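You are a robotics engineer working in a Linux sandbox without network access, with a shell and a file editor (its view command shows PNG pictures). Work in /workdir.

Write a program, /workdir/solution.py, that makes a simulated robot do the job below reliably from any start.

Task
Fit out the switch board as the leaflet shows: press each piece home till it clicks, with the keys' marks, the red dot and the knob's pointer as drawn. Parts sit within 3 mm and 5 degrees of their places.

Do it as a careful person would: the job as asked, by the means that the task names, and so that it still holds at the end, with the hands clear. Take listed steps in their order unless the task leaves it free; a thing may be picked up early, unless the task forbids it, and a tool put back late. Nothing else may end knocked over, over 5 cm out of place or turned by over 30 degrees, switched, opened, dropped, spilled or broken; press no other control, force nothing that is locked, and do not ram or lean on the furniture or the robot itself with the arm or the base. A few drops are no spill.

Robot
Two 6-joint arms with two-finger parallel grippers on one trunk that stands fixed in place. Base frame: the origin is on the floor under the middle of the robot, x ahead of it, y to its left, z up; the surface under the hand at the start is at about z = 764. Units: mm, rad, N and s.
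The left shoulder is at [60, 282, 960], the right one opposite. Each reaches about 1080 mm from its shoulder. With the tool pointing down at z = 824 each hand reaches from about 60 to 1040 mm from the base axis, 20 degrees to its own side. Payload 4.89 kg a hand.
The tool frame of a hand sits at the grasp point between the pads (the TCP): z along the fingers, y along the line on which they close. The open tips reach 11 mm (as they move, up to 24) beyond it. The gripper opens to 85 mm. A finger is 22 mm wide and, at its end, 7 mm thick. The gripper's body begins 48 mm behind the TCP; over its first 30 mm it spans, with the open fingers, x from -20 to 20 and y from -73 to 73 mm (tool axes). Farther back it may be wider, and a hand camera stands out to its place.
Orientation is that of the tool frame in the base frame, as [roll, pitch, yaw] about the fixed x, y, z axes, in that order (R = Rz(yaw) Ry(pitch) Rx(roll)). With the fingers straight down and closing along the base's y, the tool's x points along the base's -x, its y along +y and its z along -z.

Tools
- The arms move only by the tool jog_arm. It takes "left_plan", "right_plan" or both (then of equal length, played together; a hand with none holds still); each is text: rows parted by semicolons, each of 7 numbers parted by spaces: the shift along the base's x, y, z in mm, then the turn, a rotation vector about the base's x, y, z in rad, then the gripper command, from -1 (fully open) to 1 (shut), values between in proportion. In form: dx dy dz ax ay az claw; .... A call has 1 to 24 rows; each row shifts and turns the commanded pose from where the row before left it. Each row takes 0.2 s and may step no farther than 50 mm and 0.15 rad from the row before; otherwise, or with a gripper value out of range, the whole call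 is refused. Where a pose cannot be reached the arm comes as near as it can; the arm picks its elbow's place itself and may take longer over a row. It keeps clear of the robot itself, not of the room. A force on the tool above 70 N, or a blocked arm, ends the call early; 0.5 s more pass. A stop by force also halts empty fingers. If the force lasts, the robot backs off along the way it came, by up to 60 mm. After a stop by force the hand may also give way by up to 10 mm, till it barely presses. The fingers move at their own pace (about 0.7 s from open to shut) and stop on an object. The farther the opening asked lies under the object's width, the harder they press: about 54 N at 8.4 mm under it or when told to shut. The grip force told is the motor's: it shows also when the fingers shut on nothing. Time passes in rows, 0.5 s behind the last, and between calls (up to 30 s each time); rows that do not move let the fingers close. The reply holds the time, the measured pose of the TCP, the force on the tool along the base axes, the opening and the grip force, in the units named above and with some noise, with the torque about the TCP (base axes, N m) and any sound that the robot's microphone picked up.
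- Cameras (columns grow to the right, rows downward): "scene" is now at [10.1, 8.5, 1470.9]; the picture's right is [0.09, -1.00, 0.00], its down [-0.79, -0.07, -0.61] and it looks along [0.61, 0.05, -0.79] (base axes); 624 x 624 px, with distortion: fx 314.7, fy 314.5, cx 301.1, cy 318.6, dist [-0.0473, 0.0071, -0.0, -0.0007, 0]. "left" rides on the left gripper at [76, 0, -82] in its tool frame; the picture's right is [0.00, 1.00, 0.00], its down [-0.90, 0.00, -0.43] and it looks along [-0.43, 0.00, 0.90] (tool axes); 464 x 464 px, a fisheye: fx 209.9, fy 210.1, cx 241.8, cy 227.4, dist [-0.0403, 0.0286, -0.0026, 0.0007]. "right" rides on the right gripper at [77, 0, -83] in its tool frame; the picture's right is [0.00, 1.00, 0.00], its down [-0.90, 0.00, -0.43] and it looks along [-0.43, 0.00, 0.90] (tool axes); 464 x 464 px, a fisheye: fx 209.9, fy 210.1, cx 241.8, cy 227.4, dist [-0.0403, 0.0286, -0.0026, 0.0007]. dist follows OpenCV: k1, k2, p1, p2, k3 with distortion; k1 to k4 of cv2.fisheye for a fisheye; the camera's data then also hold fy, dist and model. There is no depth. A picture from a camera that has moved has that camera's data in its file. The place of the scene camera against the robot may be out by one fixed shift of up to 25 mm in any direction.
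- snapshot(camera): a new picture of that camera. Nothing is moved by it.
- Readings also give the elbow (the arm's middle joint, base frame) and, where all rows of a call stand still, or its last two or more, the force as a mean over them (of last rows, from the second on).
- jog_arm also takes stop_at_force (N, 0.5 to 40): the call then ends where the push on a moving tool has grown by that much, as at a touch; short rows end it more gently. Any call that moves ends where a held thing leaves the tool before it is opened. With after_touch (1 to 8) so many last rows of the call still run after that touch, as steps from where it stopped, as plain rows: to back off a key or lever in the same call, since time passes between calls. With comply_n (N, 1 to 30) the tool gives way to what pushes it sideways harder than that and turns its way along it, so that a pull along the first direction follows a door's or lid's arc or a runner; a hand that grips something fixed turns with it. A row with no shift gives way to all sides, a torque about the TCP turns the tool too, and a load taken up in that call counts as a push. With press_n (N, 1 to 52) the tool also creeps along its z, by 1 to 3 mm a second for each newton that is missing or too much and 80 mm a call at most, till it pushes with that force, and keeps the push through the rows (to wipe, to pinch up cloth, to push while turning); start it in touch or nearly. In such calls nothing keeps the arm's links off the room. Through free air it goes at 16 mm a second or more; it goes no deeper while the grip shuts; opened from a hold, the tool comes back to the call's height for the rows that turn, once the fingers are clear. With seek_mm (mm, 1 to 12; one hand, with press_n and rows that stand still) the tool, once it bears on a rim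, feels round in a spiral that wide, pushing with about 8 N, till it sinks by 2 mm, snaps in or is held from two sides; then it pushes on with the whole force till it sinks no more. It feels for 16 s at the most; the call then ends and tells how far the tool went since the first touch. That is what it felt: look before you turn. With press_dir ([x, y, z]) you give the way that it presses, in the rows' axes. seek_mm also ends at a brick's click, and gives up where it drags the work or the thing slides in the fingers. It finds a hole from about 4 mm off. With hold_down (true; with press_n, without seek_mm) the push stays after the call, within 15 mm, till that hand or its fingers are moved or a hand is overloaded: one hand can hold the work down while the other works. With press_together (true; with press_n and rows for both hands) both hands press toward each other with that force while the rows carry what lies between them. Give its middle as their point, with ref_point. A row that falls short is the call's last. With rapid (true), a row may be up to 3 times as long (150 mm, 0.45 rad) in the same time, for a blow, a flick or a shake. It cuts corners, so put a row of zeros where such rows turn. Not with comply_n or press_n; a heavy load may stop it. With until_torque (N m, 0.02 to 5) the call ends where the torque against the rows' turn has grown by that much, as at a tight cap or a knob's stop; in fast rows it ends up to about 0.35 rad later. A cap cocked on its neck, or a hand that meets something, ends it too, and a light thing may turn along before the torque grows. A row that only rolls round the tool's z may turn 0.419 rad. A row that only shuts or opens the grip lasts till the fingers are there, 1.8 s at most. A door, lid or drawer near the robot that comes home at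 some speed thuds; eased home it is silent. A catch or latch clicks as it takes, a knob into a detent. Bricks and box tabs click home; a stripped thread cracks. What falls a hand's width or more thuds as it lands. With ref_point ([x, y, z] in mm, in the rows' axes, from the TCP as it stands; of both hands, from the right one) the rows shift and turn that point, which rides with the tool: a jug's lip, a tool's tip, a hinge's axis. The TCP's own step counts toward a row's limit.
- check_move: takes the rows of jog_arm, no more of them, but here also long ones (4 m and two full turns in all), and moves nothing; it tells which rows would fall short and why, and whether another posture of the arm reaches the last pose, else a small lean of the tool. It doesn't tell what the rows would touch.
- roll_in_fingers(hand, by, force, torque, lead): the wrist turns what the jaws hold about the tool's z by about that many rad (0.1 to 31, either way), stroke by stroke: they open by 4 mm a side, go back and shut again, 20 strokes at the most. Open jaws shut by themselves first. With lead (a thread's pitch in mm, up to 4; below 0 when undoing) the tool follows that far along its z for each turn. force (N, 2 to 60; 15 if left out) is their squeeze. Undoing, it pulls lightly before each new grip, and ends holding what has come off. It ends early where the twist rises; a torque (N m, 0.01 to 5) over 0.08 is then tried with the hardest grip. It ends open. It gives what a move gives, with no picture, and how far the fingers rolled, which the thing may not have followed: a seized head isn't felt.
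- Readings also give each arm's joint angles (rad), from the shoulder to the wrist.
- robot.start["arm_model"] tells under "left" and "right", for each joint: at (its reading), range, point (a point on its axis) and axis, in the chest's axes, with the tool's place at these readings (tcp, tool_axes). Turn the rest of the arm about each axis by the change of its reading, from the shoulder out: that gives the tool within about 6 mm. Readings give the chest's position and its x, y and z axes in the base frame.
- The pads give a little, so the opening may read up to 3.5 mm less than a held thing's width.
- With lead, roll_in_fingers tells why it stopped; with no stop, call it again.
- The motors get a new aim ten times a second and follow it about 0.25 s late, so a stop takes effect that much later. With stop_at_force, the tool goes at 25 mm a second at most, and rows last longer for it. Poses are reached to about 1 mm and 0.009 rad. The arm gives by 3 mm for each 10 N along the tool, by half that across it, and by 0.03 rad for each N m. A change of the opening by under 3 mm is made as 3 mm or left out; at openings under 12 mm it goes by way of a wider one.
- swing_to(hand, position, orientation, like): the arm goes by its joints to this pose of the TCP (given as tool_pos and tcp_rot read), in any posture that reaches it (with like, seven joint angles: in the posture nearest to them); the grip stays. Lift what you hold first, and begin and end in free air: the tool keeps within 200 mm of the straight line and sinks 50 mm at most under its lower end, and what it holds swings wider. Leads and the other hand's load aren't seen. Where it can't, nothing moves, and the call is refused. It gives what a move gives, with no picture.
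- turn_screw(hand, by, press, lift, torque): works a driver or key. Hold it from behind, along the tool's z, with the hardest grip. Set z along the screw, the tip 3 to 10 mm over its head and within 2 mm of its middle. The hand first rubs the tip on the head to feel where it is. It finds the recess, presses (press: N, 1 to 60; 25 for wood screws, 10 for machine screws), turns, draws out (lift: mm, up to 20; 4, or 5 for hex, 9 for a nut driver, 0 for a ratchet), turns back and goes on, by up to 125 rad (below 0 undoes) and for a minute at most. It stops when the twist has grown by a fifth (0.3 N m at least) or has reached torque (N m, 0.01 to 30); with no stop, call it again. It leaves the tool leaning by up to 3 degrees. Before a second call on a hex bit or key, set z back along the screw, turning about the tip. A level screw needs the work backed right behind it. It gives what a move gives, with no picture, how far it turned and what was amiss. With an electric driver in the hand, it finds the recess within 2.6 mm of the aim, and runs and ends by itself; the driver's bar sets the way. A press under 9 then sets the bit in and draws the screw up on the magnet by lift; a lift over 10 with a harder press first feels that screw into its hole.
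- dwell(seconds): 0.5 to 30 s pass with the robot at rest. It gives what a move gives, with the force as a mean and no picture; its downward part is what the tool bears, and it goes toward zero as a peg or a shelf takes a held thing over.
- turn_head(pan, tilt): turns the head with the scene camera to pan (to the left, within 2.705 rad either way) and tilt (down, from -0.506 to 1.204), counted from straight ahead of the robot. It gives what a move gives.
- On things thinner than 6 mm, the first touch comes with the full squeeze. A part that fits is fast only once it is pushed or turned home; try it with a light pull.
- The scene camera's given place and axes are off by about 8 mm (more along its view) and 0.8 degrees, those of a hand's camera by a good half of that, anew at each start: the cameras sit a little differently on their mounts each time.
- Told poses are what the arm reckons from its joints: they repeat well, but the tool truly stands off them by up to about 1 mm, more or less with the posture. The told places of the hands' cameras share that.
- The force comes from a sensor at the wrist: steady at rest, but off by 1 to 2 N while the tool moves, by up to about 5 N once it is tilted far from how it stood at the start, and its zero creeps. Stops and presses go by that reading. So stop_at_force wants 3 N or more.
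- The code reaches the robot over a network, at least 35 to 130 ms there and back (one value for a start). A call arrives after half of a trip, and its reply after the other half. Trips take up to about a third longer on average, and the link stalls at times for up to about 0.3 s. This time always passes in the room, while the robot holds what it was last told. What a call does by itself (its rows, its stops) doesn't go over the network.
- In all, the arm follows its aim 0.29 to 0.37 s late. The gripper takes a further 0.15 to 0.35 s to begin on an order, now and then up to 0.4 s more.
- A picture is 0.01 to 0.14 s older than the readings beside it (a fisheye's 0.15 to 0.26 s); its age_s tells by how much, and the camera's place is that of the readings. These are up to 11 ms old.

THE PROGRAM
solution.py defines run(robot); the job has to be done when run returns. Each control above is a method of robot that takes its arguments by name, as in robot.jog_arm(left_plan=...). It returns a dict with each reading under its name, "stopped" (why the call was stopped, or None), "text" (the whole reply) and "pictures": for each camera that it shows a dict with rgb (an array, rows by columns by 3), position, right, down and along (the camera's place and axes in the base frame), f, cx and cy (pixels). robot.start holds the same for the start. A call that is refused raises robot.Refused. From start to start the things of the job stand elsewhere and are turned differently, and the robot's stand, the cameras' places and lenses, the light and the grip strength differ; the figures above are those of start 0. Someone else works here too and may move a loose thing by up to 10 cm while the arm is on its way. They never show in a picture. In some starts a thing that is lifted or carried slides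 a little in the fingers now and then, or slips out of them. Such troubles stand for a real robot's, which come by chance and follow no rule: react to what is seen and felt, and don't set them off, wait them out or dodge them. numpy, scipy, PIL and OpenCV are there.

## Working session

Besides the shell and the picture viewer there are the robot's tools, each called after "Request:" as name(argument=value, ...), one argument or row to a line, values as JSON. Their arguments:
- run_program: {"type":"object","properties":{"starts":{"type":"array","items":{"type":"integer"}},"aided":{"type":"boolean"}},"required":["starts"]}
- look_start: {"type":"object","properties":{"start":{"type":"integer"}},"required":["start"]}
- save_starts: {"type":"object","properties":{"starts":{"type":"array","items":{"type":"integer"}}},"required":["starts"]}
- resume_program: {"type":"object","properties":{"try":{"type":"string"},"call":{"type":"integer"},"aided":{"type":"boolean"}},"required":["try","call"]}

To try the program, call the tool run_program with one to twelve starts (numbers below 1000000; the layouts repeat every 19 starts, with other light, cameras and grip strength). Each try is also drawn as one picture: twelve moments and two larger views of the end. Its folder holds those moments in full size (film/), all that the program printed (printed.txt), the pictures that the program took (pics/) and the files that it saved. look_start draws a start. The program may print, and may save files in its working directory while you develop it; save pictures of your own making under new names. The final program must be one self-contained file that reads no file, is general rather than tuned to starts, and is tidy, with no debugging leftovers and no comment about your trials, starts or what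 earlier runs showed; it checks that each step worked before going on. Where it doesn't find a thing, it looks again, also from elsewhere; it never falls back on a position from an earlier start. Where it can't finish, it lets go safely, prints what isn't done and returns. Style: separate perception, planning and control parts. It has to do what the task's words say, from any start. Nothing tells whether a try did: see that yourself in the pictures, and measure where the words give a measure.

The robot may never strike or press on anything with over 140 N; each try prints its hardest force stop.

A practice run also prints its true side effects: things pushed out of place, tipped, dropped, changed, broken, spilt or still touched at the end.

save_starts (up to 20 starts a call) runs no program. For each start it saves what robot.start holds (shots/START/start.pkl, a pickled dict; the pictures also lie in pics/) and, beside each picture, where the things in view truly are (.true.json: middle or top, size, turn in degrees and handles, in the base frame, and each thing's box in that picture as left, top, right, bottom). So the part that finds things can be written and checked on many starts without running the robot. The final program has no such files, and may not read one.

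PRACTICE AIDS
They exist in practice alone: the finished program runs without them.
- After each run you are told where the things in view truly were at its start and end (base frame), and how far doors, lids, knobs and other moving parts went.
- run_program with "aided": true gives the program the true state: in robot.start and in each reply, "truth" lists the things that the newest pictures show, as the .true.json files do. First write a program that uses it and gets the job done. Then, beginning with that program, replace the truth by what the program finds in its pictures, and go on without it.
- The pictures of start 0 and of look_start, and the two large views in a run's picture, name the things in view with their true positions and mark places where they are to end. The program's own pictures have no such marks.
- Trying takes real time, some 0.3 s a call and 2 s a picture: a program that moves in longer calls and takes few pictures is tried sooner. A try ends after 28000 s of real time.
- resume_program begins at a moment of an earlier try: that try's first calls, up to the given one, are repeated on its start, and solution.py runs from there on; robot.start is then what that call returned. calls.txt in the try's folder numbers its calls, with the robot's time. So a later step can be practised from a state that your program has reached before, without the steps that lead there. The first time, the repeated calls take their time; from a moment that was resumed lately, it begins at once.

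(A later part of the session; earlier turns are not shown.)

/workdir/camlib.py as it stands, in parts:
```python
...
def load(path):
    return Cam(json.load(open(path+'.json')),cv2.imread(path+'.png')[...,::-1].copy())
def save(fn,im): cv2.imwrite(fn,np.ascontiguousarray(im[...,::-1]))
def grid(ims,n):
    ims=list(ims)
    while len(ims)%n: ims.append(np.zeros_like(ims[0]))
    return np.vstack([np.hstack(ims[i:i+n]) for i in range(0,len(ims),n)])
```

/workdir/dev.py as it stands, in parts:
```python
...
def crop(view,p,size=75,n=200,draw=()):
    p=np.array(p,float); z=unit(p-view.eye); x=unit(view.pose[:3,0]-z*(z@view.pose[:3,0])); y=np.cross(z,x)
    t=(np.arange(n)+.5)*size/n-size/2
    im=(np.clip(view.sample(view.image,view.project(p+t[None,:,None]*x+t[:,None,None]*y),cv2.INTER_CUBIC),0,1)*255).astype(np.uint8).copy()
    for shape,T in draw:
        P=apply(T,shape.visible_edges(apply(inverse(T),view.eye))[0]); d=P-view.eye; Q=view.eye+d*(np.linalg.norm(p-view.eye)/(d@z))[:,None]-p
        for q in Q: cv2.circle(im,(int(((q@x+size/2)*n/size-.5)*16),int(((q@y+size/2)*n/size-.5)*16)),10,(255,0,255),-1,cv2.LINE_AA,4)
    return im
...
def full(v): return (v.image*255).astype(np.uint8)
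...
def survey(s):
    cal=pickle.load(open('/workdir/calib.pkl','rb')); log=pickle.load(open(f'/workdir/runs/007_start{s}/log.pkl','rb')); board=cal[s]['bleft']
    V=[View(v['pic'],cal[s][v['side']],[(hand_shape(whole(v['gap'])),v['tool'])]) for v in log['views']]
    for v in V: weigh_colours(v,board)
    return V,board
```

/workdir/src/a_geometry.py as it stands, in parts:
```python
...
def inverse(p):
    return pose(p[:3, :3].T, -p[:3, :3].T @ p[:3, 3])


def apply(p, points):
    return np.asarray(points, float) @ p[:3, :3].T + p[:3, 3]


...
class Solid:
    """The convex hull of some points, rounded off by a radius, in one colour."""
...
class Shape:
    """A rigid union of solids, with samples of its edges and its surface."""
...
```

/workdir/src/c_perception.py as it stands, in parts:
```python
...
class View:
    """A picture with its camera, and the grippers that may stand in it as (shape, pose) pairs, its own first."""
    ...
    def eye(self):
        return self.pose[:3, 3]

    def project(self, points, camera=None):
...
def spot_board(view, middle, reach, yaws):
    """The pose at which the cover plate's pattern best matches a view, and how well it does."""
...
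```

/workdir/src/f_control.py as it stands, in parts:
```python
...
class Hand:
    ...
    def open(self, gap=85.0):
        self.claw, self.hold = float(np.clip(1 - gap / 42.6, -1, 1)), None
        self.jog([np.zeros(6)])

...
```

View /workdir/start0/pics/000_scene.png

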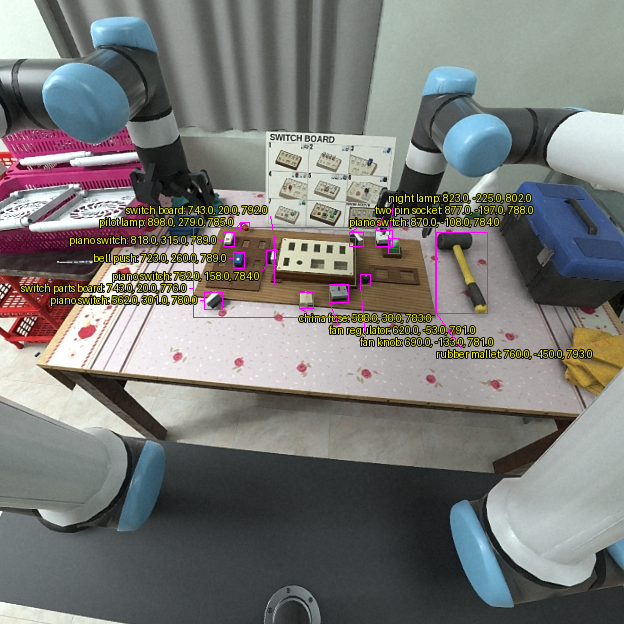

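```bash
cd /workdir && ls runs/011_start19 runs/011_start19/film | head -40; python3 t_plan.py 19 21 22 23 26 27 30 32 35 36 2>&1 | cut -c1-190
```

```text
runs/011_start19:
calls.txt
film
film.png
log.pkl
pics
printed.txt
solution.py
trace.txt

runs/011_start19/film:
00_0s.png
01_47s.png
02_114s.png
03_186s.png
04_314s.png
05_503s.png
06_780s.png
07_973s.png
08_1215s.png
09_1519s.png
10_1870s.png
11_2218s.png
piano switch 14 32 0.06 [(44.0, 2.3, 0.61), (44.0, 2.3, 0.61), (24.0, 2.3, 0.6), (24.0, 2.3, 0.6), (44.0, 3.8, 0.45), (44.0, 3.8, 0.45)] 1734
bell push 14 32 0.05 [(44.0, 2.3, 0.61), (44.0, 2.3, 0.61), (24.0, 2.3, 0.6), (24.0, 2.3, 0.6), (44.0, 3.8, 0.45), (44.0, 3.8, 0.45)] 1754
pilot lamp 24 32 0.05 [(21.0, 5.4, 0.28), (21.0, 5.4, 0.28), (21.0, 5.4, 0.27), (21.0, 5.4, 0.27), (21.0, 5.4, 0.26), (21.0, 5.4, 0.26)] 1450
china fuse 20 32 0.04 [(13.0, 7.6, 0.88), (13.0, 7.6, 0.88), (13.0, 9.1, 0.74), (13.0, 9.1, 0.74), (33.5, 7.6, 0.61), (33.5, 7.6, 0.61)] 1559
two-pin socket 28 32 0.08 [(46.0, 4.5, 0.99), (46.0, 4.5, 0.99), (46.0, 4.5, 0.99), (46.0, 4.5, 0.99), (46.0, 2.5, 0.98), (46.0, 2.5, 0.98)] 2765
fan regulator 16 32 0.06 [(46.0, 2.5, 0.64), (46.0, 2.5, 0.64), (46.0, 2.5, 0.64), (46.0, 2.5, 0.64), (46.0, 4.0, 0.47), (46.0, 4.0, 0.47)] 2583
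fan knob 70 32 0.02 [(25.6, 2.9, 0.5), (25.6, 2.9, 0.5), (25.6, 2.9, 0.49), (25.6, 2.9, 0.49), (25.6, 2.9, 0.48), (25.6, 2.9, 0.48)] 912
night lamp 24 32 0.05 [(34.0, 3.0, 1.0), (34.0, 3.0, 1.0), (34.0, 4.5, 0.98), (34.0, 4.5, 0.98), (34.0, 6.0, 0.88), (34.0, 6.0, 0.88)] 2079
2060
start 19
  piano switch    [ 76. 295. -23.] tilt 0 t0.9 L cost 0.99 w44/58 firm 0.70 skew 0.00 toollean 0.00 lean 0.00
  piano switch    [  9. 139. -28.] tilt 79 t1.8 L cost 2.47 w38/52 firm 0.46 skew 0.00 toollean 0.00 lean 1.37 -> w44 firm 0.61 room 4.7
  piano switch    [-181.  281.  -32.] tilt 78 t2.3 L cost 2.18 w38/52 firm 0.72 skew 0.00 toollean 0.20 lean 1.36 -> w44 firm 0.61 room 4.6
  piano switch    [ 128. -127.  -28.] tilt 90 t2.8 R cost 2.76 w44/58 firm 0.96 skew 0.00 toollean 0.00 lean 1.57 -> w24 firm 0.60 room 11.0
  bell push       [-20. 240. -23.] tilt 0 t0.8 L cost 0.94 w44/58 firm 0.70 skew 0.00 toollean 0.00 lean 0.00
  pilot lamp      [155. 258. -27.] tilt 89 t2.5 L cost 3.70 w18/32 firm 0.27 skew 0.00 toollean 0.00 lean 1.55 -> w21 firm 0.28 room 7.1
  china fuse      [-154.   19.  -29.] tilt 90 t0.7 L cost 2.01 w44/58 firm 0.60 skew 0.00 toollean 0.00 lean 1.57 -> w13 firm 0.88 room 11.0
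  two-pin socket  [ 134. -216.  -23.] tilt 0 t0.6 R cost 0.44 w46/60 firm 0.99 skew 0.00 toollean 0.00 lean 0.00
  fan regulator   [-123.  -73.  -21.] tilt 0 t1.7 R cost 1.09 w46/60 firm 0.64 skew 0.00 toollean 0.00 lean 0.00
  fan knob        [ -53. -153.  -31.] tilt 0 t1.0 R cost 1.51 w26/40 firm 0.50 skew 0.00 toollean 0.00 lean 0.00
  night lamp      [  80. -245.   -8.] tilt 2 t0.4 R cost 0.44 w34/48 firm 1.00 skew 0.00 toollean 0.04 lean 0.00
start 21
  piano switch    [ 75. 240. -23.] tilt 0 t0.8 L cost 0.95 w44/58 firm 0.70 skew 0.00 toollean 0.00 lean 0.00
  piano switch    [-20. 295. -23.] tilt 0 t0.7 L cost 0.89 w44/58 firm 0.70 skew 0.00 toollean 0.00 lean 0.00
  piano switch    [145. 304. -28.] tilt 90 t0.8 L cost 1.98 w38/52 firm 0.85 skew 0.00 toollean 0.00 lean 1.57 -> w44 firm 0.61 room 5.4
  piano switch    [152. 212. -28.] tilt 90 t1.6 L cost 2.14 w38/52 firm 0.70 skew 0.00 toollean 0.00 lean 1.57 -> w44 firm 0.61 room 5.4
  bell push       [-20. 240. -23.] tilt 0 t1.2 L cost 0.90 w44/58 firm 0.70 skew 0.00 toollean 0.00 lean 0.00
  pilot lamp      [-139.  223.  -28.] tilt 105 t2.0 L cost 3.37 w18/32 firm 0.30 skew 0.00 toollean 0.00 lean 1.84 -> w21 firm 0.28 room 7.0
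  china fuse      [-139.   60.  -29.] tilt 90 t0.5 L cost 1.96 w44/58 firm 0.60 skew 0.00 toollean 0.00 lean 1.57 -> w13 firm 0.88 room 11.0
  two-pin socket  [ 177. -242.  -27.] tilt 14 t0.8 R cost 1.07 w46/60 firm 0.98 skew 0.00 toollean 0.10 lean 0.22
  fan regulator   [-125. -175.  -21.] tilt 0 t1.8 R cost 1.00 w46/60 firm 0.64 skew 0.00 toollean 0.00 lean 0.00
  fan knob        [-131. -285.  -36.] tilt 145 t2.7 R cost 3.61 w26/40 firm 0.22 skew 0.00 toollean 0.50 lean 2.03 -> w26 firm 0.50 room 5.0
  night lamp      [-125.  -96.  -28.] tilt 86 t7.1 R cost 2.35 w34/48 firm 0.98 skew 0.00 toollean 0.01 lean 1.51 -> w26 firm 0.34 room 6.0
start 22
  piano switch    [128. 317. -28.] tilt 90 t0.5 L cost 2.02 w44/58 firm 0.96 skew 0.00 toollean 0.00 lean 1.57 -> w24 firm 0.60 room 11.0
  piano switch    [142. 239. -28.] tilt 90 t1.1 L cost 2.21 w38/52 firm 0.68 skew 0.00 toollean 0.00 lean 1.57 -> w44 firm 0.61 room 5.4
  piano switch    [110.  43. -28.] tilt 90 t2.1 L cost 2.20 w38/52 firm 0.70 skew 0.00 toollean 0.00 lean 1.57 -> w44 firm 0.61 room 5.4
  piano switch    [-177.  310.  -35.] tilt 109 t1.8 L cost 2.04 w38/52 firm 0.66 skew 0.00 toollean 0.00 lean 1.90 -> w44 firm 0.61 room 5.3
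  bell push       [-20. 240. -23.] tilt 0 t0.7 L cost 0.95 w44/58 firm 0.70 skew 0.00 toollean 0.00 lean 0.00
  pilot lamp      [-105.  240.  -22.] tilt 0 t17.1 L cost 2.35 w21/35 firm 0.28 skew 0.00 toollean 0.00 lean 0.00
  china fuse      [-20. 185. -22.] tilt 0 t0.8 L cost 0.85 w13/27 firm 0.91 skew 0.00 toollean 0.00 lean 0.00
  two-pin socket  [ 137. -273.  -24.] tilt 0 t0.6 R cost 0.45 w46/60 firm 0.99 skew 0.00 toollean 0.00 lean 0.00
  fan regulator   [-174. -107.  -23.] tilt 18 t3.5 R cost 1.26 w46/60 firm 0.64 skew 0.00 toollean 0.31 lean 0.00
  fan knob        [ 163. -210.  -31.] tilt 0 t1.4 R cost 1.61 w26/40 firm 0.50 skew 0.00 toollean 0.00 lean 0.00
  night lamp      [-100. -299.  -28.] tilt 87 t3.5 R cost 2.41 w34/48 firm 0.98 skew 0.00 toollean 0.07 lean 1.57 -> w26 firm 0.34 room 6.0
start 23
  piano switch    [ 74. 295. -23.] tilt 0 t0.8 L cost 1.05 w44/58 firm 0.70 skew 0.00 toollean 0.00 lean 0.00
  piano switch    [140. 166. -28.] tilt 90 t1.4 L cost 2.21 w38/52 firm 0.68 skew 0.00 toollean 0.00 lean 1.57 -> w44 firm 0.61 room 5.4
  piano switch    [142. 296. -28.] tilt 90 t1.2 L cost 2.18 w38/52 firm 0.70 skew 0.00 toollean 0.00 lean 1.57 -> w44 firm 0.61 room 5.4
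  piano switch    [146.  43. -28.] tilt 90 t1.2 L cost 2.05 w38/52 firm 0.85 skew 0.00 toollean 0.00 lean 1.57 -> w44 firm 0.61 room 5.4
  bell push       [-20. 240. -23.] tilt 0 t0.8 L cost 0.94 w44/58 firm 0.70 skew 0.00 toollean 0.00 lean 0.00
  pilot lamp      [-163.  281.  -28.] tilt 90 t3.7 L cost 3.06 w18/32 firm 0.44 skew 0.00 toollean 0.00 lean 1.57 -> w21 firm 0.28 room 7.4
  china fuse      [-185.   17.  -36.] tilt 104 t0.7 L cost 2.08 w36/50 firm 0.63 skew 0.00 toollean 0.01 lean 1.81 -> w13 firm 0.88 room 12.0
  two-pin socket  [-175. -241.  -26.] tilt 14 t0.7 R cost 0.51 w46/60 firm 0.99 skew 0.00 toollean 0.25 lean 0.00
  fan regulator   [-154. -161.  -21.] tilt 0 t1.5 R cost 1.03 w46/60 firm 0.64 skew 0.00 toollean 0.00 lean 0.00
  fan knob        [ 175. -279.  -35.] tilt 28 t0.7 R cost 5.60 w25/39 firm 0.24 skew 0.00 toollean 0.00 lean 0.48 STAGE
  night lamp      [  85. -302.  -28.] tilt 89 t1.3 R cost 3.94 w34/40 firm 0.29 skew 0.00 toollean 0.02 lean 1.57 -> w26 firm 0.34 room 4.3
start 26
  piano switch    [135. 300. -28.] tilt 90 t0.5 L cost 1.98 w44/58 firm 0.96 skew 0.00 toollean 0.00 lean 1.57 -> w24 firm 0.60 room 11.0
  piano switch    [155. 195. -28.] tilt 90 t1.3 L cost 2.00 w38/52 firm 0.85 skew 0.00 toollean 0.00 lean 1.57 -> w44 firm 0.61 room 5.4
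  piano switch    [-21. 296. -23.] tilt 0 t1.2 L cost 0.90 w44/58 firm 0.70 skew 0.00 toollean 0.00 lean 0.00
  piano switch    [144. 121. -28.] tilt 90 t1.6 L cost 2.00 w38/52 firm 0.85 skew 0.00 toollean 0.00 lean 1.57 -> w44 firm 0.61 room 5.4
  bell push       [-20. 239. -23.] tilt 0 t1.2 L cost 0.90 w44/58 firm 0.70 skew 0.00 toollean 0.00 lean 0.00
  pilot lamp      [-220.  219.  -36.] tilt 90 t3.9 L cost 3.03 w18/32 firm 0.43 skew 0.00 toollean 0.00 lean 1.57 -> w21 firm 0.28 room 5.8
  china fuse      [-174.   41.  -32.] tilt 71 t0.5 L cost 2.09 w44/58 firm 0.60 skew 0.00 toollean 0.15 lean 1.23 -> w13 firm 0.88 room 7.2
  two-pin socket  [-138. -259.  -23.] tilt 0 t0.6 R cost 0.28 w46/60 firm 0.99 skew 0.00 toollean 0.00 lean 0.00
  fan regulator   [ 173. -223.  -22.] tilt 18 t2.0 R cost 4.50 w46/60 firm 0.99 skew 0.00 toollean 0.13 lean 0.29 STAGE
  fan knob        [-173. -157.  -34.] tilt 28 t2.8 R cost 2.01 w26/40 firm 0.43 skew 0.00 toollean 0.50 lean 0.00
  night lamp      [ -84. -190.  -28.] tilt 87 t3.8 R cost 2.38 w34/48 firm 0.98 skew 0.00 toollean 0.05 lean 1.57 -> w26 firm 0.34 room 6.0
start 27
  piano switch    [133. 252. -28.] tilt 90 t0.7 L cost 2.04 w38/52 firm 0.85 skew 0.00 toollean 0.00 lean 1.57 -> w44 firm 0.61 room 5.4
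  piano switch    [-20. 296. -23.] tilt 0 t0.8 L cost 0.95 w44/58 firm 0.70 skew 0.00 toollean 0.00 lean 0.00
  piano switch    [133. -86. -28.] tilt 90 t1.0 R cost 2.06 w38/52 firm 0.85 skew 0.00 toollean 0.00 lean 1.57 -> w44 firm 0.61 room 5.4
  piano switch    [151.  -1. -27.] tilt 87 t1.2 L cost 2.40 w38/52 firm 0.75 skew 0.00 toollean 0.25 lean 1.77 -> w44 firm 0.61 room 4.3
  bell push       [-20. 240. -23.] tilt 0 t1.1 R cost 1.05 w44/58 firm 0.70 skew 0.00 toollean 0.00 lean 0.00
  pilot lamp      [-124.  -56.  -28.] tilt 90 t3.9 R cost 3.12 w18/32 firm 0.45 skew 0.00 toollean 0.00 lean 1.57 -> w21 firm 0.28 room 5.8
  china fuse      [-208.   10.  -37.] tilt 90 t1.0 R cost 2.12 w36/50 firm 0.76 skew 0.00 toollean 0.00 lean 1.57 -> w13 firm 0.88 room 10.2
  two-pin socket  [ -20. -284.  -24.] tilt 0 t0.6 R cost 0.35 w46/60 firm 0.99 skew 0.00 toollean 0.00 lean 0.00
  fan regulator   [ 164. -291.  -21.] tilt 0 t1.2 R cost 0.84 w46/60 firm 0.78 skew 0.00 toollean 0.00 lean 0.00
  fan knob        [-131. -167.  -31.] tilt 0 t2.1 R cost 1.45 w26/40 firm 0.50 skew 0.00 toollean 0.00 lean 0.00
  night lamp      [ 139. -190.  -28.] tilt 87 t1.1 R cost 2.52 w34/48 firm 0.98 skew 0.00 toollean 0.06 lean 1.57 -> w26 firm 0.34 room 6.0
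start 30
  piano switch    [160. -49. -28.] tilt 90 t1.1 R cost 2.02 w44/58 firm 0.96 skew 0.00 toollean 0.00 lean 1.57 -> w24 firm 0.60 room 11.0
  piano switch    [ 73. 295. -23.] tilt 0 t0.9 L cost 0.94 w44/58 firm 0.70 skew 0.00 toollean 0.00 lean 0.00
  piano switch    [128. 132. -28.] tilt 90 t1.9 L cost 2.17 w38/52 firm 0.68 skew 0.00 toollean 0.00 lean 1.57 -> w44 firm 0.61 room 5.4
  piano switch    [-21. 294. -23.] tilt 0 t0.8 L cost 0.89 w44/58 firm 0.70 skew 0.00 toollean 0.00 lean 0.00
  bell push       [171. 307. -30.] tilt 96 t0.4 L cost 4.67 w41/47 firm 0.25 skew 0.26 toollean 0.00 lean 1.68 -> w44 firm 0.61 room 10.1
  pilot lamp      [-106.  241.  -22.] tilt 0 t15.5 L cost 2.30 w21/35 firm 0.28 skew 0.00 toollean 0.00 lean 0.00
  china fuse      [-111.   81.  -29.] tilt 88 t0.4 L cost 2.09 w44/58 firm 0.53 skew 0.00 toollean 0.03 lean 1.57 -> w13 firm 0.88 room 11.0
  two-pin socket  [  52. -298.  -24.] tilt 0 t0.6 R cost 0.34 w46/60 firm 0.99 skew 0.00 toollean 0.00 lean 0.00
  fan regulator   [-132. -166.  -21.] tilt 0 t1.6 R cost 0.99 w46/60 firm 0.64 skew 0.00 toollean 0.00 lean 0.00
  fan knob        [  33. -191.  -31.] tilt 0 t1.9 R cost 1.87 w26/40 firm 0.49 skew 0.00 toollean 0.00 lean 0.00
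  night lamp      [ 184. -248.  -34.] tilt 71 t0.2 NO PLAN
start 32
  piano switch    [-20. 295. -23.] tilt 0 t1.2 L cost 0.93 w44/58 firm 0.70 skew 0.00 toollean 0.00 lean 0.00
  piano switch    [145. 114. -28.] tilt 90 t1.7 L cost 2.04 w38/52 firm 0.85 skew 0.00 toollean 0.00 lean 1.57 -> w44 firm 0.61 room 5.4
  piano switch    [ 75. 295. -23.] tilt 0 t0.8 L cost 0.97 w44/58 firm 0.70 skew 0.00 toollean 0.00 lean 0.00
  piano switch    [156. 193. -28.] tilt 90 t3.0 L cost 2.74 w44/58 firm 0.96 skew 0.00 toollean 0.00 lean 1.57 -> w24 firm 0.60 room 11.0
  bell push       [156. 277. -28.] tilt 90 t0.7 L cost 2.01 w38/52 firm 0.85 skew 0.00 toollean 0.00 lean 1.57 -> w44 firm 0.61 room 5.4
  pilot lamp      [-120.  -55.  -26.] tilt 90 t4.3 R cost 3.08 w18/32 firm 0.44 skew 0.00 toollean 0.00 lean 1.57 -> w21 firm 0.28 room 5.7
  china fuse      [-185.   65.  -35.] tilt 101 t0.7 R cost 2.01 w44/58 firm 0.61 skew 0.00 toollean 0.01 lean 1.76 -> w13 firm 0.88 room 11.0
  two-pin socket  [-123. -228.  -23.] tilt 0 t0.6 R cost 0.28 w46/60 firm 0.99 skew 0.00 toollean 0.00 lean 0.00
  fan regulator   [ 176. -260.  -22.] tilt 18 t1.1 R cost 4.42 w46/60 firm 1.00 skew 0.00 toollean 0.01 lean 0.32 STAGE
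  fan knob        [-170.  -84.  -33.] tilt 36 t3.5 R cost 2.38 w26/40 firm 0.43 skew 0.00 toollean 0.63 lean 0.00
  night lamp      [-143. -153.  -27.] tilt 90 t4.7 R cost 2.32 w34/48 firm 0.98 skew 0.00 toollean 0.00 lean 1.57 -> w26 firm 0.34 room 6.0
start 35
  piano switch    [141. 208. -28.] tilt 90 t2.0 L cost 4.59 w44/58 firm 0.81 skew 0.00 toollean 0.00 lean 1.57 STAGE
  piano switch    [ 75. 185. -23.] tilt 0 t0.7 L cost 0.99 w44/58 firm 0.70 skew 0.00 toollean 0.00 lean 0.00
  piano switch    [-20. 295. -23.] tilt 0 t0.7 L cost 0.94 w44/58 firm 0.70 skew 0.00 toollean 0.00 lean 0.00
  piano switch    [151. 279. -28.] tilt 90 t0.8 L cost 2.01 w38/52 firm 0.85 skew 0.00 toollean 0.00 lean 1.57 -> w44 firm 0.61 room 5.4
  bell push       [-173.  258.  -30.] tilt 88 t1.9 L cost 2.28 w38/52 firm 0.68 skew 0.00 toollean 0.28 lean 1.57 -> w44 firm 0.61 room 5.4
  pilot lamp      [-105.  240.  -22.] tilt 0 t8.8 L cost 2.34 w21/35 firm 0.28 skew 0.00 toollean 0.00 lean 0.00
  china fuse      [-115.   27.  -29.] tilt 90 t0.9 R cost 2.54 w36/42 firm 0.63 skew 0.00 toollean 0.00 lean 1.57 -> w13 firm 0.88 room 11.2
  two-pin socket  [-145.  -58.  -23.] tilt 0 t0.6 L cost 0.35 w46/60 firm 0.99 skew 0.00 toollean 0.00 lean 0.00
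  fan regulator   [ -89. -167.  -21.] tilt 0 t1.8 R cost 1.08 w46/60 firm 0.64 skew 0.00 toollean 0.00 lean 0.00
  fan knob        [-155. -166.  -31.] tilt 0 t2.3 R cost 1.49 w26/40 firm 0.50 skew 0.00 toollean 0.00 lean 0.00
  night lamp      [  48. -203.  -28.] tilt 88 t0.3 R cost 6.96 w36/50 firm 0.17 skew 0.22 toollean 0.29 lean 1.33 STAGE
start 36
  piano switch    [-21. 296. -23.] tilt 0 t0.7 L cost 0.89 w44/58 firm 0.70 skew 0.00 toollean 0.00 lean 0.00
  piano switch    [142. 269. -28.] tilt 90 t0.9 L cost 1.98 w38/52 firm 0.85 skew 0.00 toollean 0.00 lean 1.57 -> w44 firm 0.61 room 5.4
  piano switch    [141. 159. -28.] tilt 90 t2.4 L cost 2.17 w38/52 firm 0.68 skew 0.00 toollean 0.00 lean 1.57 -> w44 firm 0.61 room 5.4
  piano switch    [ 157. -120.  -28.] tilt 90 t2.2 R cost 2.02 w38/52 firm 0.85 skew 0.00 toollean 0.00 lean 1.57 -> w44 firm 0.61 room 5.4
  bell push       [-20. 240. -23.] tilt 0 t1.1 L cost 0.90 w44/58 firm 0.70 skew 0.00 toollean 0.00 lean 0.00
  pilot lamp      [-150.  -61.  -28.] tilt 90 t4.0 R cost 3.15 w18/32 firm 0.42 skew 0.00 toollean 0.00 lean 1.57 -> w21 firm 0.27 room 7.4
  china fuse      [-229.  154.  -37.] tilt 90 t0.5 L cost 1.90 w44/58 firm 0.60 skew 0.00 toollean 0.00 lean 1.57 -> w13 firm 0.88 room 11.0
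  two-pin socket  [  74. -306.  -23.] tilt 0 t0.6 R cost 0.37 w46/60 firm 0.99 skew 0.00 toollean 0.00 lean 0.00
  fan regulator   [ 142. -204.  -21.] tilt 0 t1.1 R cost 1.11 w46/60 firm 0.64 skew 0.00 toollean 0.00 lean 0.00
  fan knob        [ -72. -163.  -34.] tilt 1 t2.2 R cost 2.12 w25/39 firm 0.34 skew 0.00 toollean 0.01 lean 0.00
  night lamp      [-178. -192.  -31.] tilt 105 t6.4 R cost 2.42 w34/48 firm 0.97 skew 0.00 toollean 0.14 lean 1.83 -> w26 firm 0.34 room 6.0
```

```bash
cd /workdir && python3 - <<'E'
import json,glob
names=set()
for s in range(19):
    T={}
    for f in glob.glob(f'shots/{s}/pics/*.true.json'):
        d=json.load(open(f))
        for t in (d if isinstance(d,list) else d['things']): T[t['name'],round(t['centre'][0]),round(t['centre'][1])]=t
    b=[t for t in T.values() if t['name']=='switch board'][0]['centre']
    own={'piano switch','bell push','china fuse','pilot lamp','fan regulator','two-pin socket','fan knob','night lamp','switch board','switch parts board'}
    print(s,[round(x) for x in b[:2]],[(t['name'],[round(t['centre'][i]-b[i]) for i in (0,1)],[round(x) for x in t['size']]) for t in T.values() if t['name'] not in own])
print([t for t in T.values() if t['name']=='piano switch'][:2])
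E
sed -n 1,60p runs/011_start19/printed.txt | cut -c1-200 | head -20; tail -3 runs/011_start19/trace.txt; tail -3 runs/011_start19/calls.txt | cut -c1-200; ls -la --time-style=full-iso runs/011_start19 runs/010_start0 | head -30
```

```text
0 [743, 20] [('rubber mallet', [17, -470], [319, 101, 58])]
piano switch: the other hand cannot take the part
piano switch: the piano switch has moved
piano switch: the piano switch has moved
piano switch: the piano switch has moved
piano switch: the piano switch has moved
piano switch: the piano switch has moved
piano switch: the piano switch has moved
piano switch: the piano switch is not where it was
Not done: piano switch, because the piano switch is not where it was.
piano switch: the part did not click home
piano switch: the piano switch has moved
piano switch: the piano switch has moved
piano switch: the piano switch has moved
piano switch: the piano switch has moved
piano switch: the piano switch has moved
piano switch: the piano switch has moved
piano switch: the piano switch has moved
Not done: piano switch, because the piano switch has moved.
pilot lamp: the pilot lamp is not to be made out between the jaws
pilot lamp: the other hand cannot take the part
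[2214 #1110] find_seated night lamp [699.1 -51.8 844.5] tilt0 yaw-2 m954 f1.32 s0.62 l0.00 k0.00 off [ 0.2 -0.   1.5] (0.0s)
[2214 #1110] fit ======== night lamp None (2.3s)
[2218 #1111] cpu 485.451043424
1109 2214.3 s jog_arm
1110 2214.3 s snapshot
1111 2217.8 s jog_arm
runs/010_start0:
total 1156
drwxr-xr-x  4 agent agent    4096 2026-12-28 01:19:45.083071931 +0000 .
drwxr-xr-x 22 agent agent    4096 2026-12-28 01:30:20.471095154 +0000 ..
-rw-r--r--  1 agent agent    1434 1970-01-01 00:00:00.000000000 +0000 calls.txt
drwxr-xr-x  2 agent agent    4096 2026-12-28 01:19:45.071071931 +0000 film
-rw-r--r--  1 agent agent 1126316 1970-01-01 00:00:00.000000000 +0000 film.png
drwxr-xr-x  2 agent agent    4096 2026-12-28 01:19:33.032551082 +0000 pics
-rw-r--r--  1 agent agent    6044 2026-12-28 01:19:32.475352275 +0000 printed.txt
-rw-r--r--  1 agent agent   27379 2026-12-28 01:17:12.271342442 +0000 solution.py

runs/011_start19:
total 1600
drwxr-xr-x  4 agent agent    4096 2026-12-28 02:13:28.611189749 +0000 .
drwxr-xr-x 22 agent agent    4096 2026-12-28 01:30:20.471095154 +0000 ..
-rw-r--r--  1 agent agent   23048 1970-01-01 00:00:00.000000000 +0000 calls.txt
drwxr-xr-x  2 agent agent    4096 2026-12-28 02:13:28.531189746 +0000 film
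-rw-r--r--  1 agent agent 1070630 1970-01-01 00:00:00.000000000 +0000 film.png
-rw-r--r--  1 agent agent  328870 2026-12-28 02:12:50.591188359 +0000 log.pkl
drwxr-xr-x  2 agent agent   20480 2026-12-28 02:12:48.318215598 +0000 pics
-rw-r--r--  1 agent agent    2132 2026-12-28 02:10:47.755183869 +0000 printed.txt
-rw-r--r--  1 agent agent  104068 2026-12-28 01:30:20.476425882 +0000 solution.py
-rw-r--r--  1 agent agent   54185 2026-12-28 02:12:50.591188359 +0000 trace.txtTraceback (most recent call last):
  File "<stdin>", line 10, in <module>
KeyError: 'size'
```

```bash
cd /workdir && python3 - <<'E'
import json,glob
names=set()
for s in range(19):
    T={}
    for f in glob.glob(f'shots/{s}/pics/*.true.json'):
        d=json.load(open(f))
        for t in (d if isinstance(d,list) else d['things']):
            if 'centre' in t: T[t['name'],round(t['centre'][0]),round(t['centre'][1])]=t
    b=[t for t in T.values() if t['name']=='switch board'][0]['centre']
    own={'piano switch','bell push','china fuse','pilot lamp','fan regulator','two-pin socket','fan knob','night lamp','switch board','switch parts board'}
    print(s,[round(x) for x in b[:2]],[(t['name'][:12],[round(t['centre'][i]-b[i]) for i in (0,1)],[round(x) for x in t.get('size',[])]) for t in T.values() if t['name'] not in own])
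print([t for t in T.values() if t['name']=='piano switch'][:3])
E
grep -c snapshot runs/011_start19/calls.txt; du -sh runs; df -h /workdir | tail -1
```

```text
0 [743, 20] [('rubber malle', [17, -470], [319, 101, 58])]
1 [743, 20] [('rubber malle', [17, -470], [319, 101, 58]), ('right tool b', [-5, -647], [])]
2 [643, 20] [('blue cloth', [157, 475], []), ('teal cloth', [292, 468], []), ('white side p', [109, 737], [266, 340, 28])]
3 [743, -30] []
4 [743, 20] []
5 [643, -30] [('rubber malle', [17, -470], [319, 101, 58]), ('right tool b', [-5, -647], []), ('spray bottle', [324, -536], [])]
6 [693, -30] [('blue cloth', [157, 475], [])]
7 [643, -30] [('blue cloth', [157, 475], []), ('rubber malle', [17, -470], [319, 101, 58]), ('teal cloth', [292, 468], [])]
8 [743, -80] [('rubber malle', [17, -470], [319, 101, 58]), ('right tool b', [-5, -647], [])]
9 [643, 70] [('blue cloth', [157, 475], []), ('teal cloth', [292, 469], []), ('switch leafl', [291, 42], [420, 193, 265])]
10 [743, 20] []
11 [643, 20] [('blue cloth', [157, 475], [])]
12 [643, -30] [('rubber malle', [17, -470], [319, 101, 58]), ('spray bottle', [324, -536], []), ('right tool b', [-5, -647], [])]
13 [693, -80] [('rubber malle', [17, -470], [319, 101, 58])]
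14 [743, 20] []
15 [693, -30] [('rubber malle', [17, -470], [319, 101, 58]), ('blue cloth', [157, 475], []), ('switch leafl', [292, 46], [420, 193, 265])]
16 [743, 120] []
17 [643, 20] [('rubber malle', [17, -470], [319, 101, 58]), ('right tool b', [-5, -647], [])]
18 [693, -30] [('blue cloth', [157, 475], [])]
[{'name': 'piano switch', 'centre': [768.0, 265.0, 789.0], 'size': [24.0, 44.0, 34.0], 'yaw': -90.0, 'tilt': 0, 'foot_top_z': [772.0, 806.0], 'box': [230, 247, 243, 271]}, {'name': 'piano switch', 'centre': [832.0, 7.0, 784.0], 'size': [24.0, 44.0, 34.0], 'yaw': 74.0, 'tilt': 90, 'foot_top_z': [772.0, 796.0], 'box': [118, 264, 136, 287]}, {'name': 'piano switch', 'centre': [842.0, 68.0, 784.0], 'size': [24.0, 44.0, 34.0], 'yaw': -118.0, 'tilt': 90, 'foot_top_z': [772.0, 796.0]}]
274
590M	runs
/dev/vda        252G  2.1G   80G   3% /
```

```bash
cd /workdir && cat > t_a.py <<'E'
from dev import *
ims=[]
for s in range(19):
    st=pickle.load(open(f'shots/{s}/start.pkl','rb')); v=View(st['pictures']['scene'])
    board,m=spot_board(v,(700,0,812),300,np.radians(np.arange(-4,5,2)))
    L=Shape([Solid([(x,y,z) for x,z in [(195,-48),(330,215),(388,215),(388,-48)] for y in (-167,255)],WHITE)],12)
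    ims.append(crop(v,apply(board,(260,44,70)),700,300,[(L,board)]))
ims.append(ims[0]*0)
save('pics/a.png',grid(ims,5))
E
python3 t_a.py
```

```text
(no output)
```

View /workdir/pics/a.png

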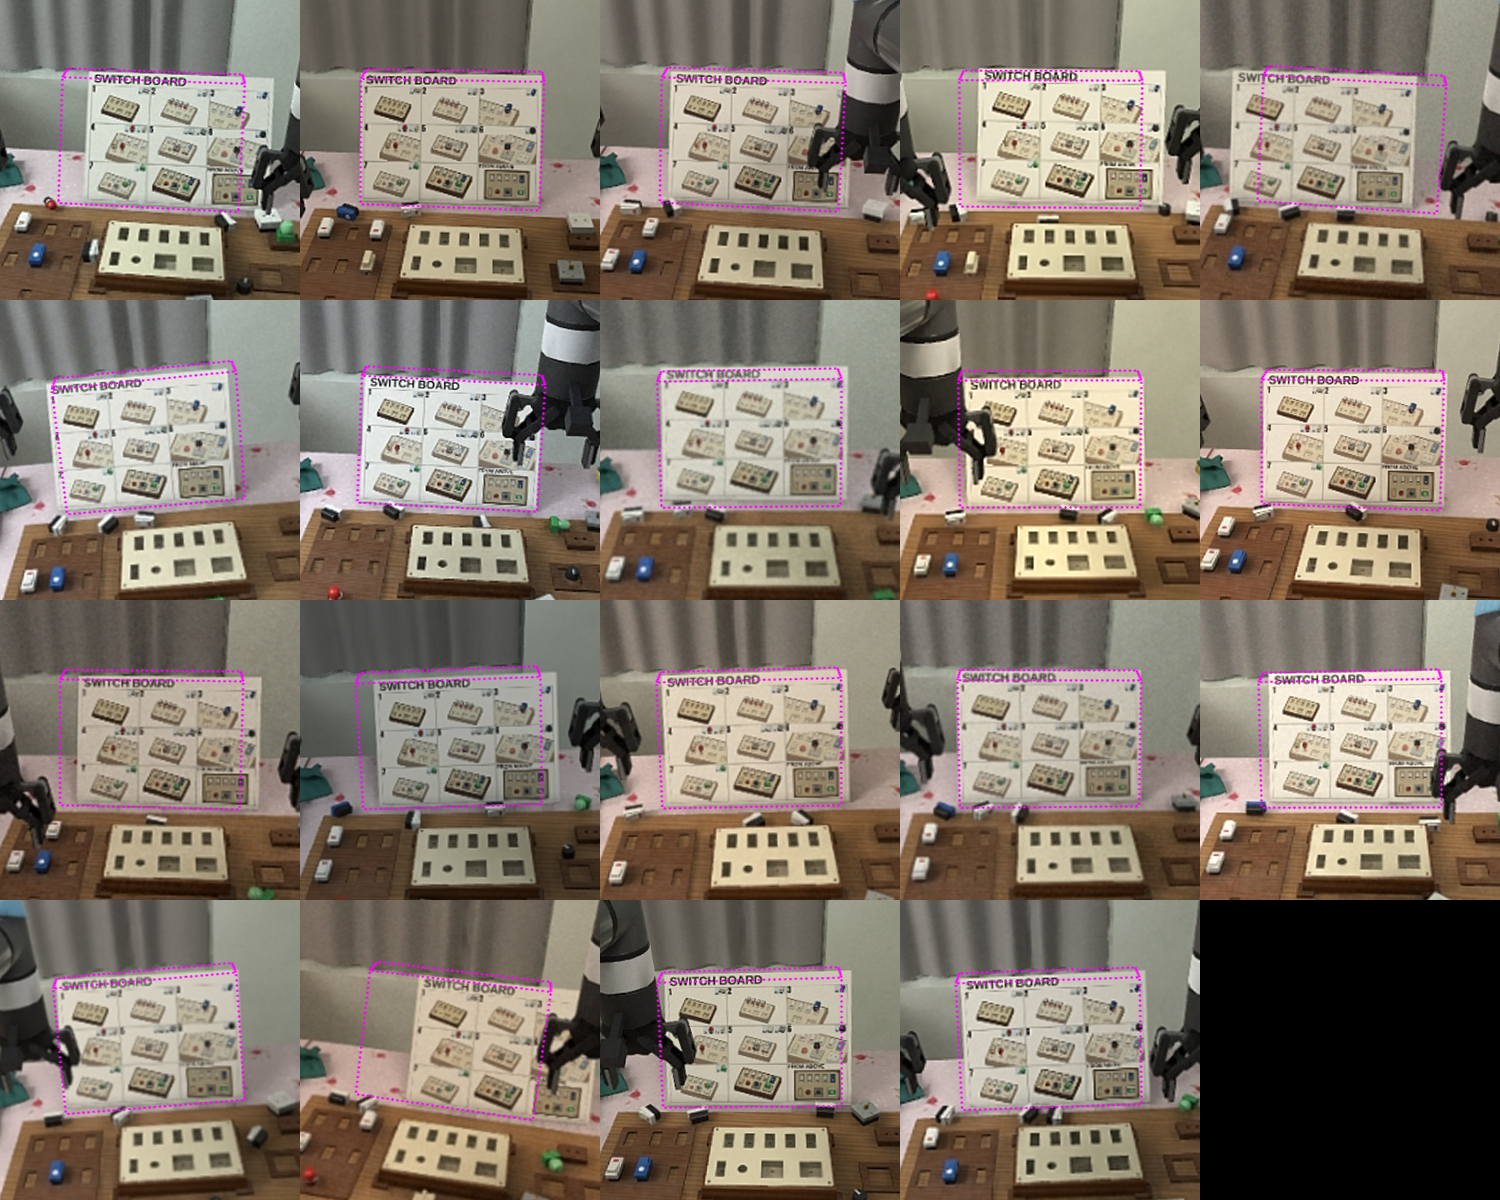

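```bash
cd /workdir && cat > t_a.py <<'E'
from dev import *
ims=[]
for s in (30,26,23):
    V,board=survey(s)
    V=sorted(V,key=lambda v:-apply(inverse(board),v.eye)[0])
    print([apply(inverse(board),v.eye).round() for v in V[:6]])
    for v in sorted(V[:8],key=lambda v:v.eye[1])[:2]:
        im=cv2.resize(full(v),None,fx=1.5,fy=1.5,interpolation=cv2.INTER_CUBIC)
        for x,z in ((195,-48),(215,-8),(245,52)):
            P=apply(board,np.c_[np.full(60,x),np.linspace(-330,330,60),np.full(60,z)])
            for q in v.project(P)*1.5+.25: cv2.circle(im,tuple(np.int32(q)),1,(255,0,255),-1)
        ims.append(im)
save('pics/a.png',grid(ims[:4],2))
E
python3 t_a.py
```

```text
[array([ 70., 273., 197.]), array([ 68., -93., 198.]), array([ 68.,  91., 198.]), array([  66., -274.,  198.]), array([ -27., -100.,  158.]), array([-27.,  -3., 187.])]
[array([ 75., 269., 176.]), array([ 75.,  89., 176.]), array([ 67., -95., 186.]), array([  66., -275.,  187.]), array([-21.,  84., 141.]), array([-22.,  -1., 165.])]
[array([ 75.,  93., 183.]), array([ 74., 273., 183.]), array([  67., -268.,  192.]), array([ 57., -88., 192.]), array([-20.,  92., 145.]), array([-23.,   3., 171.])]
```

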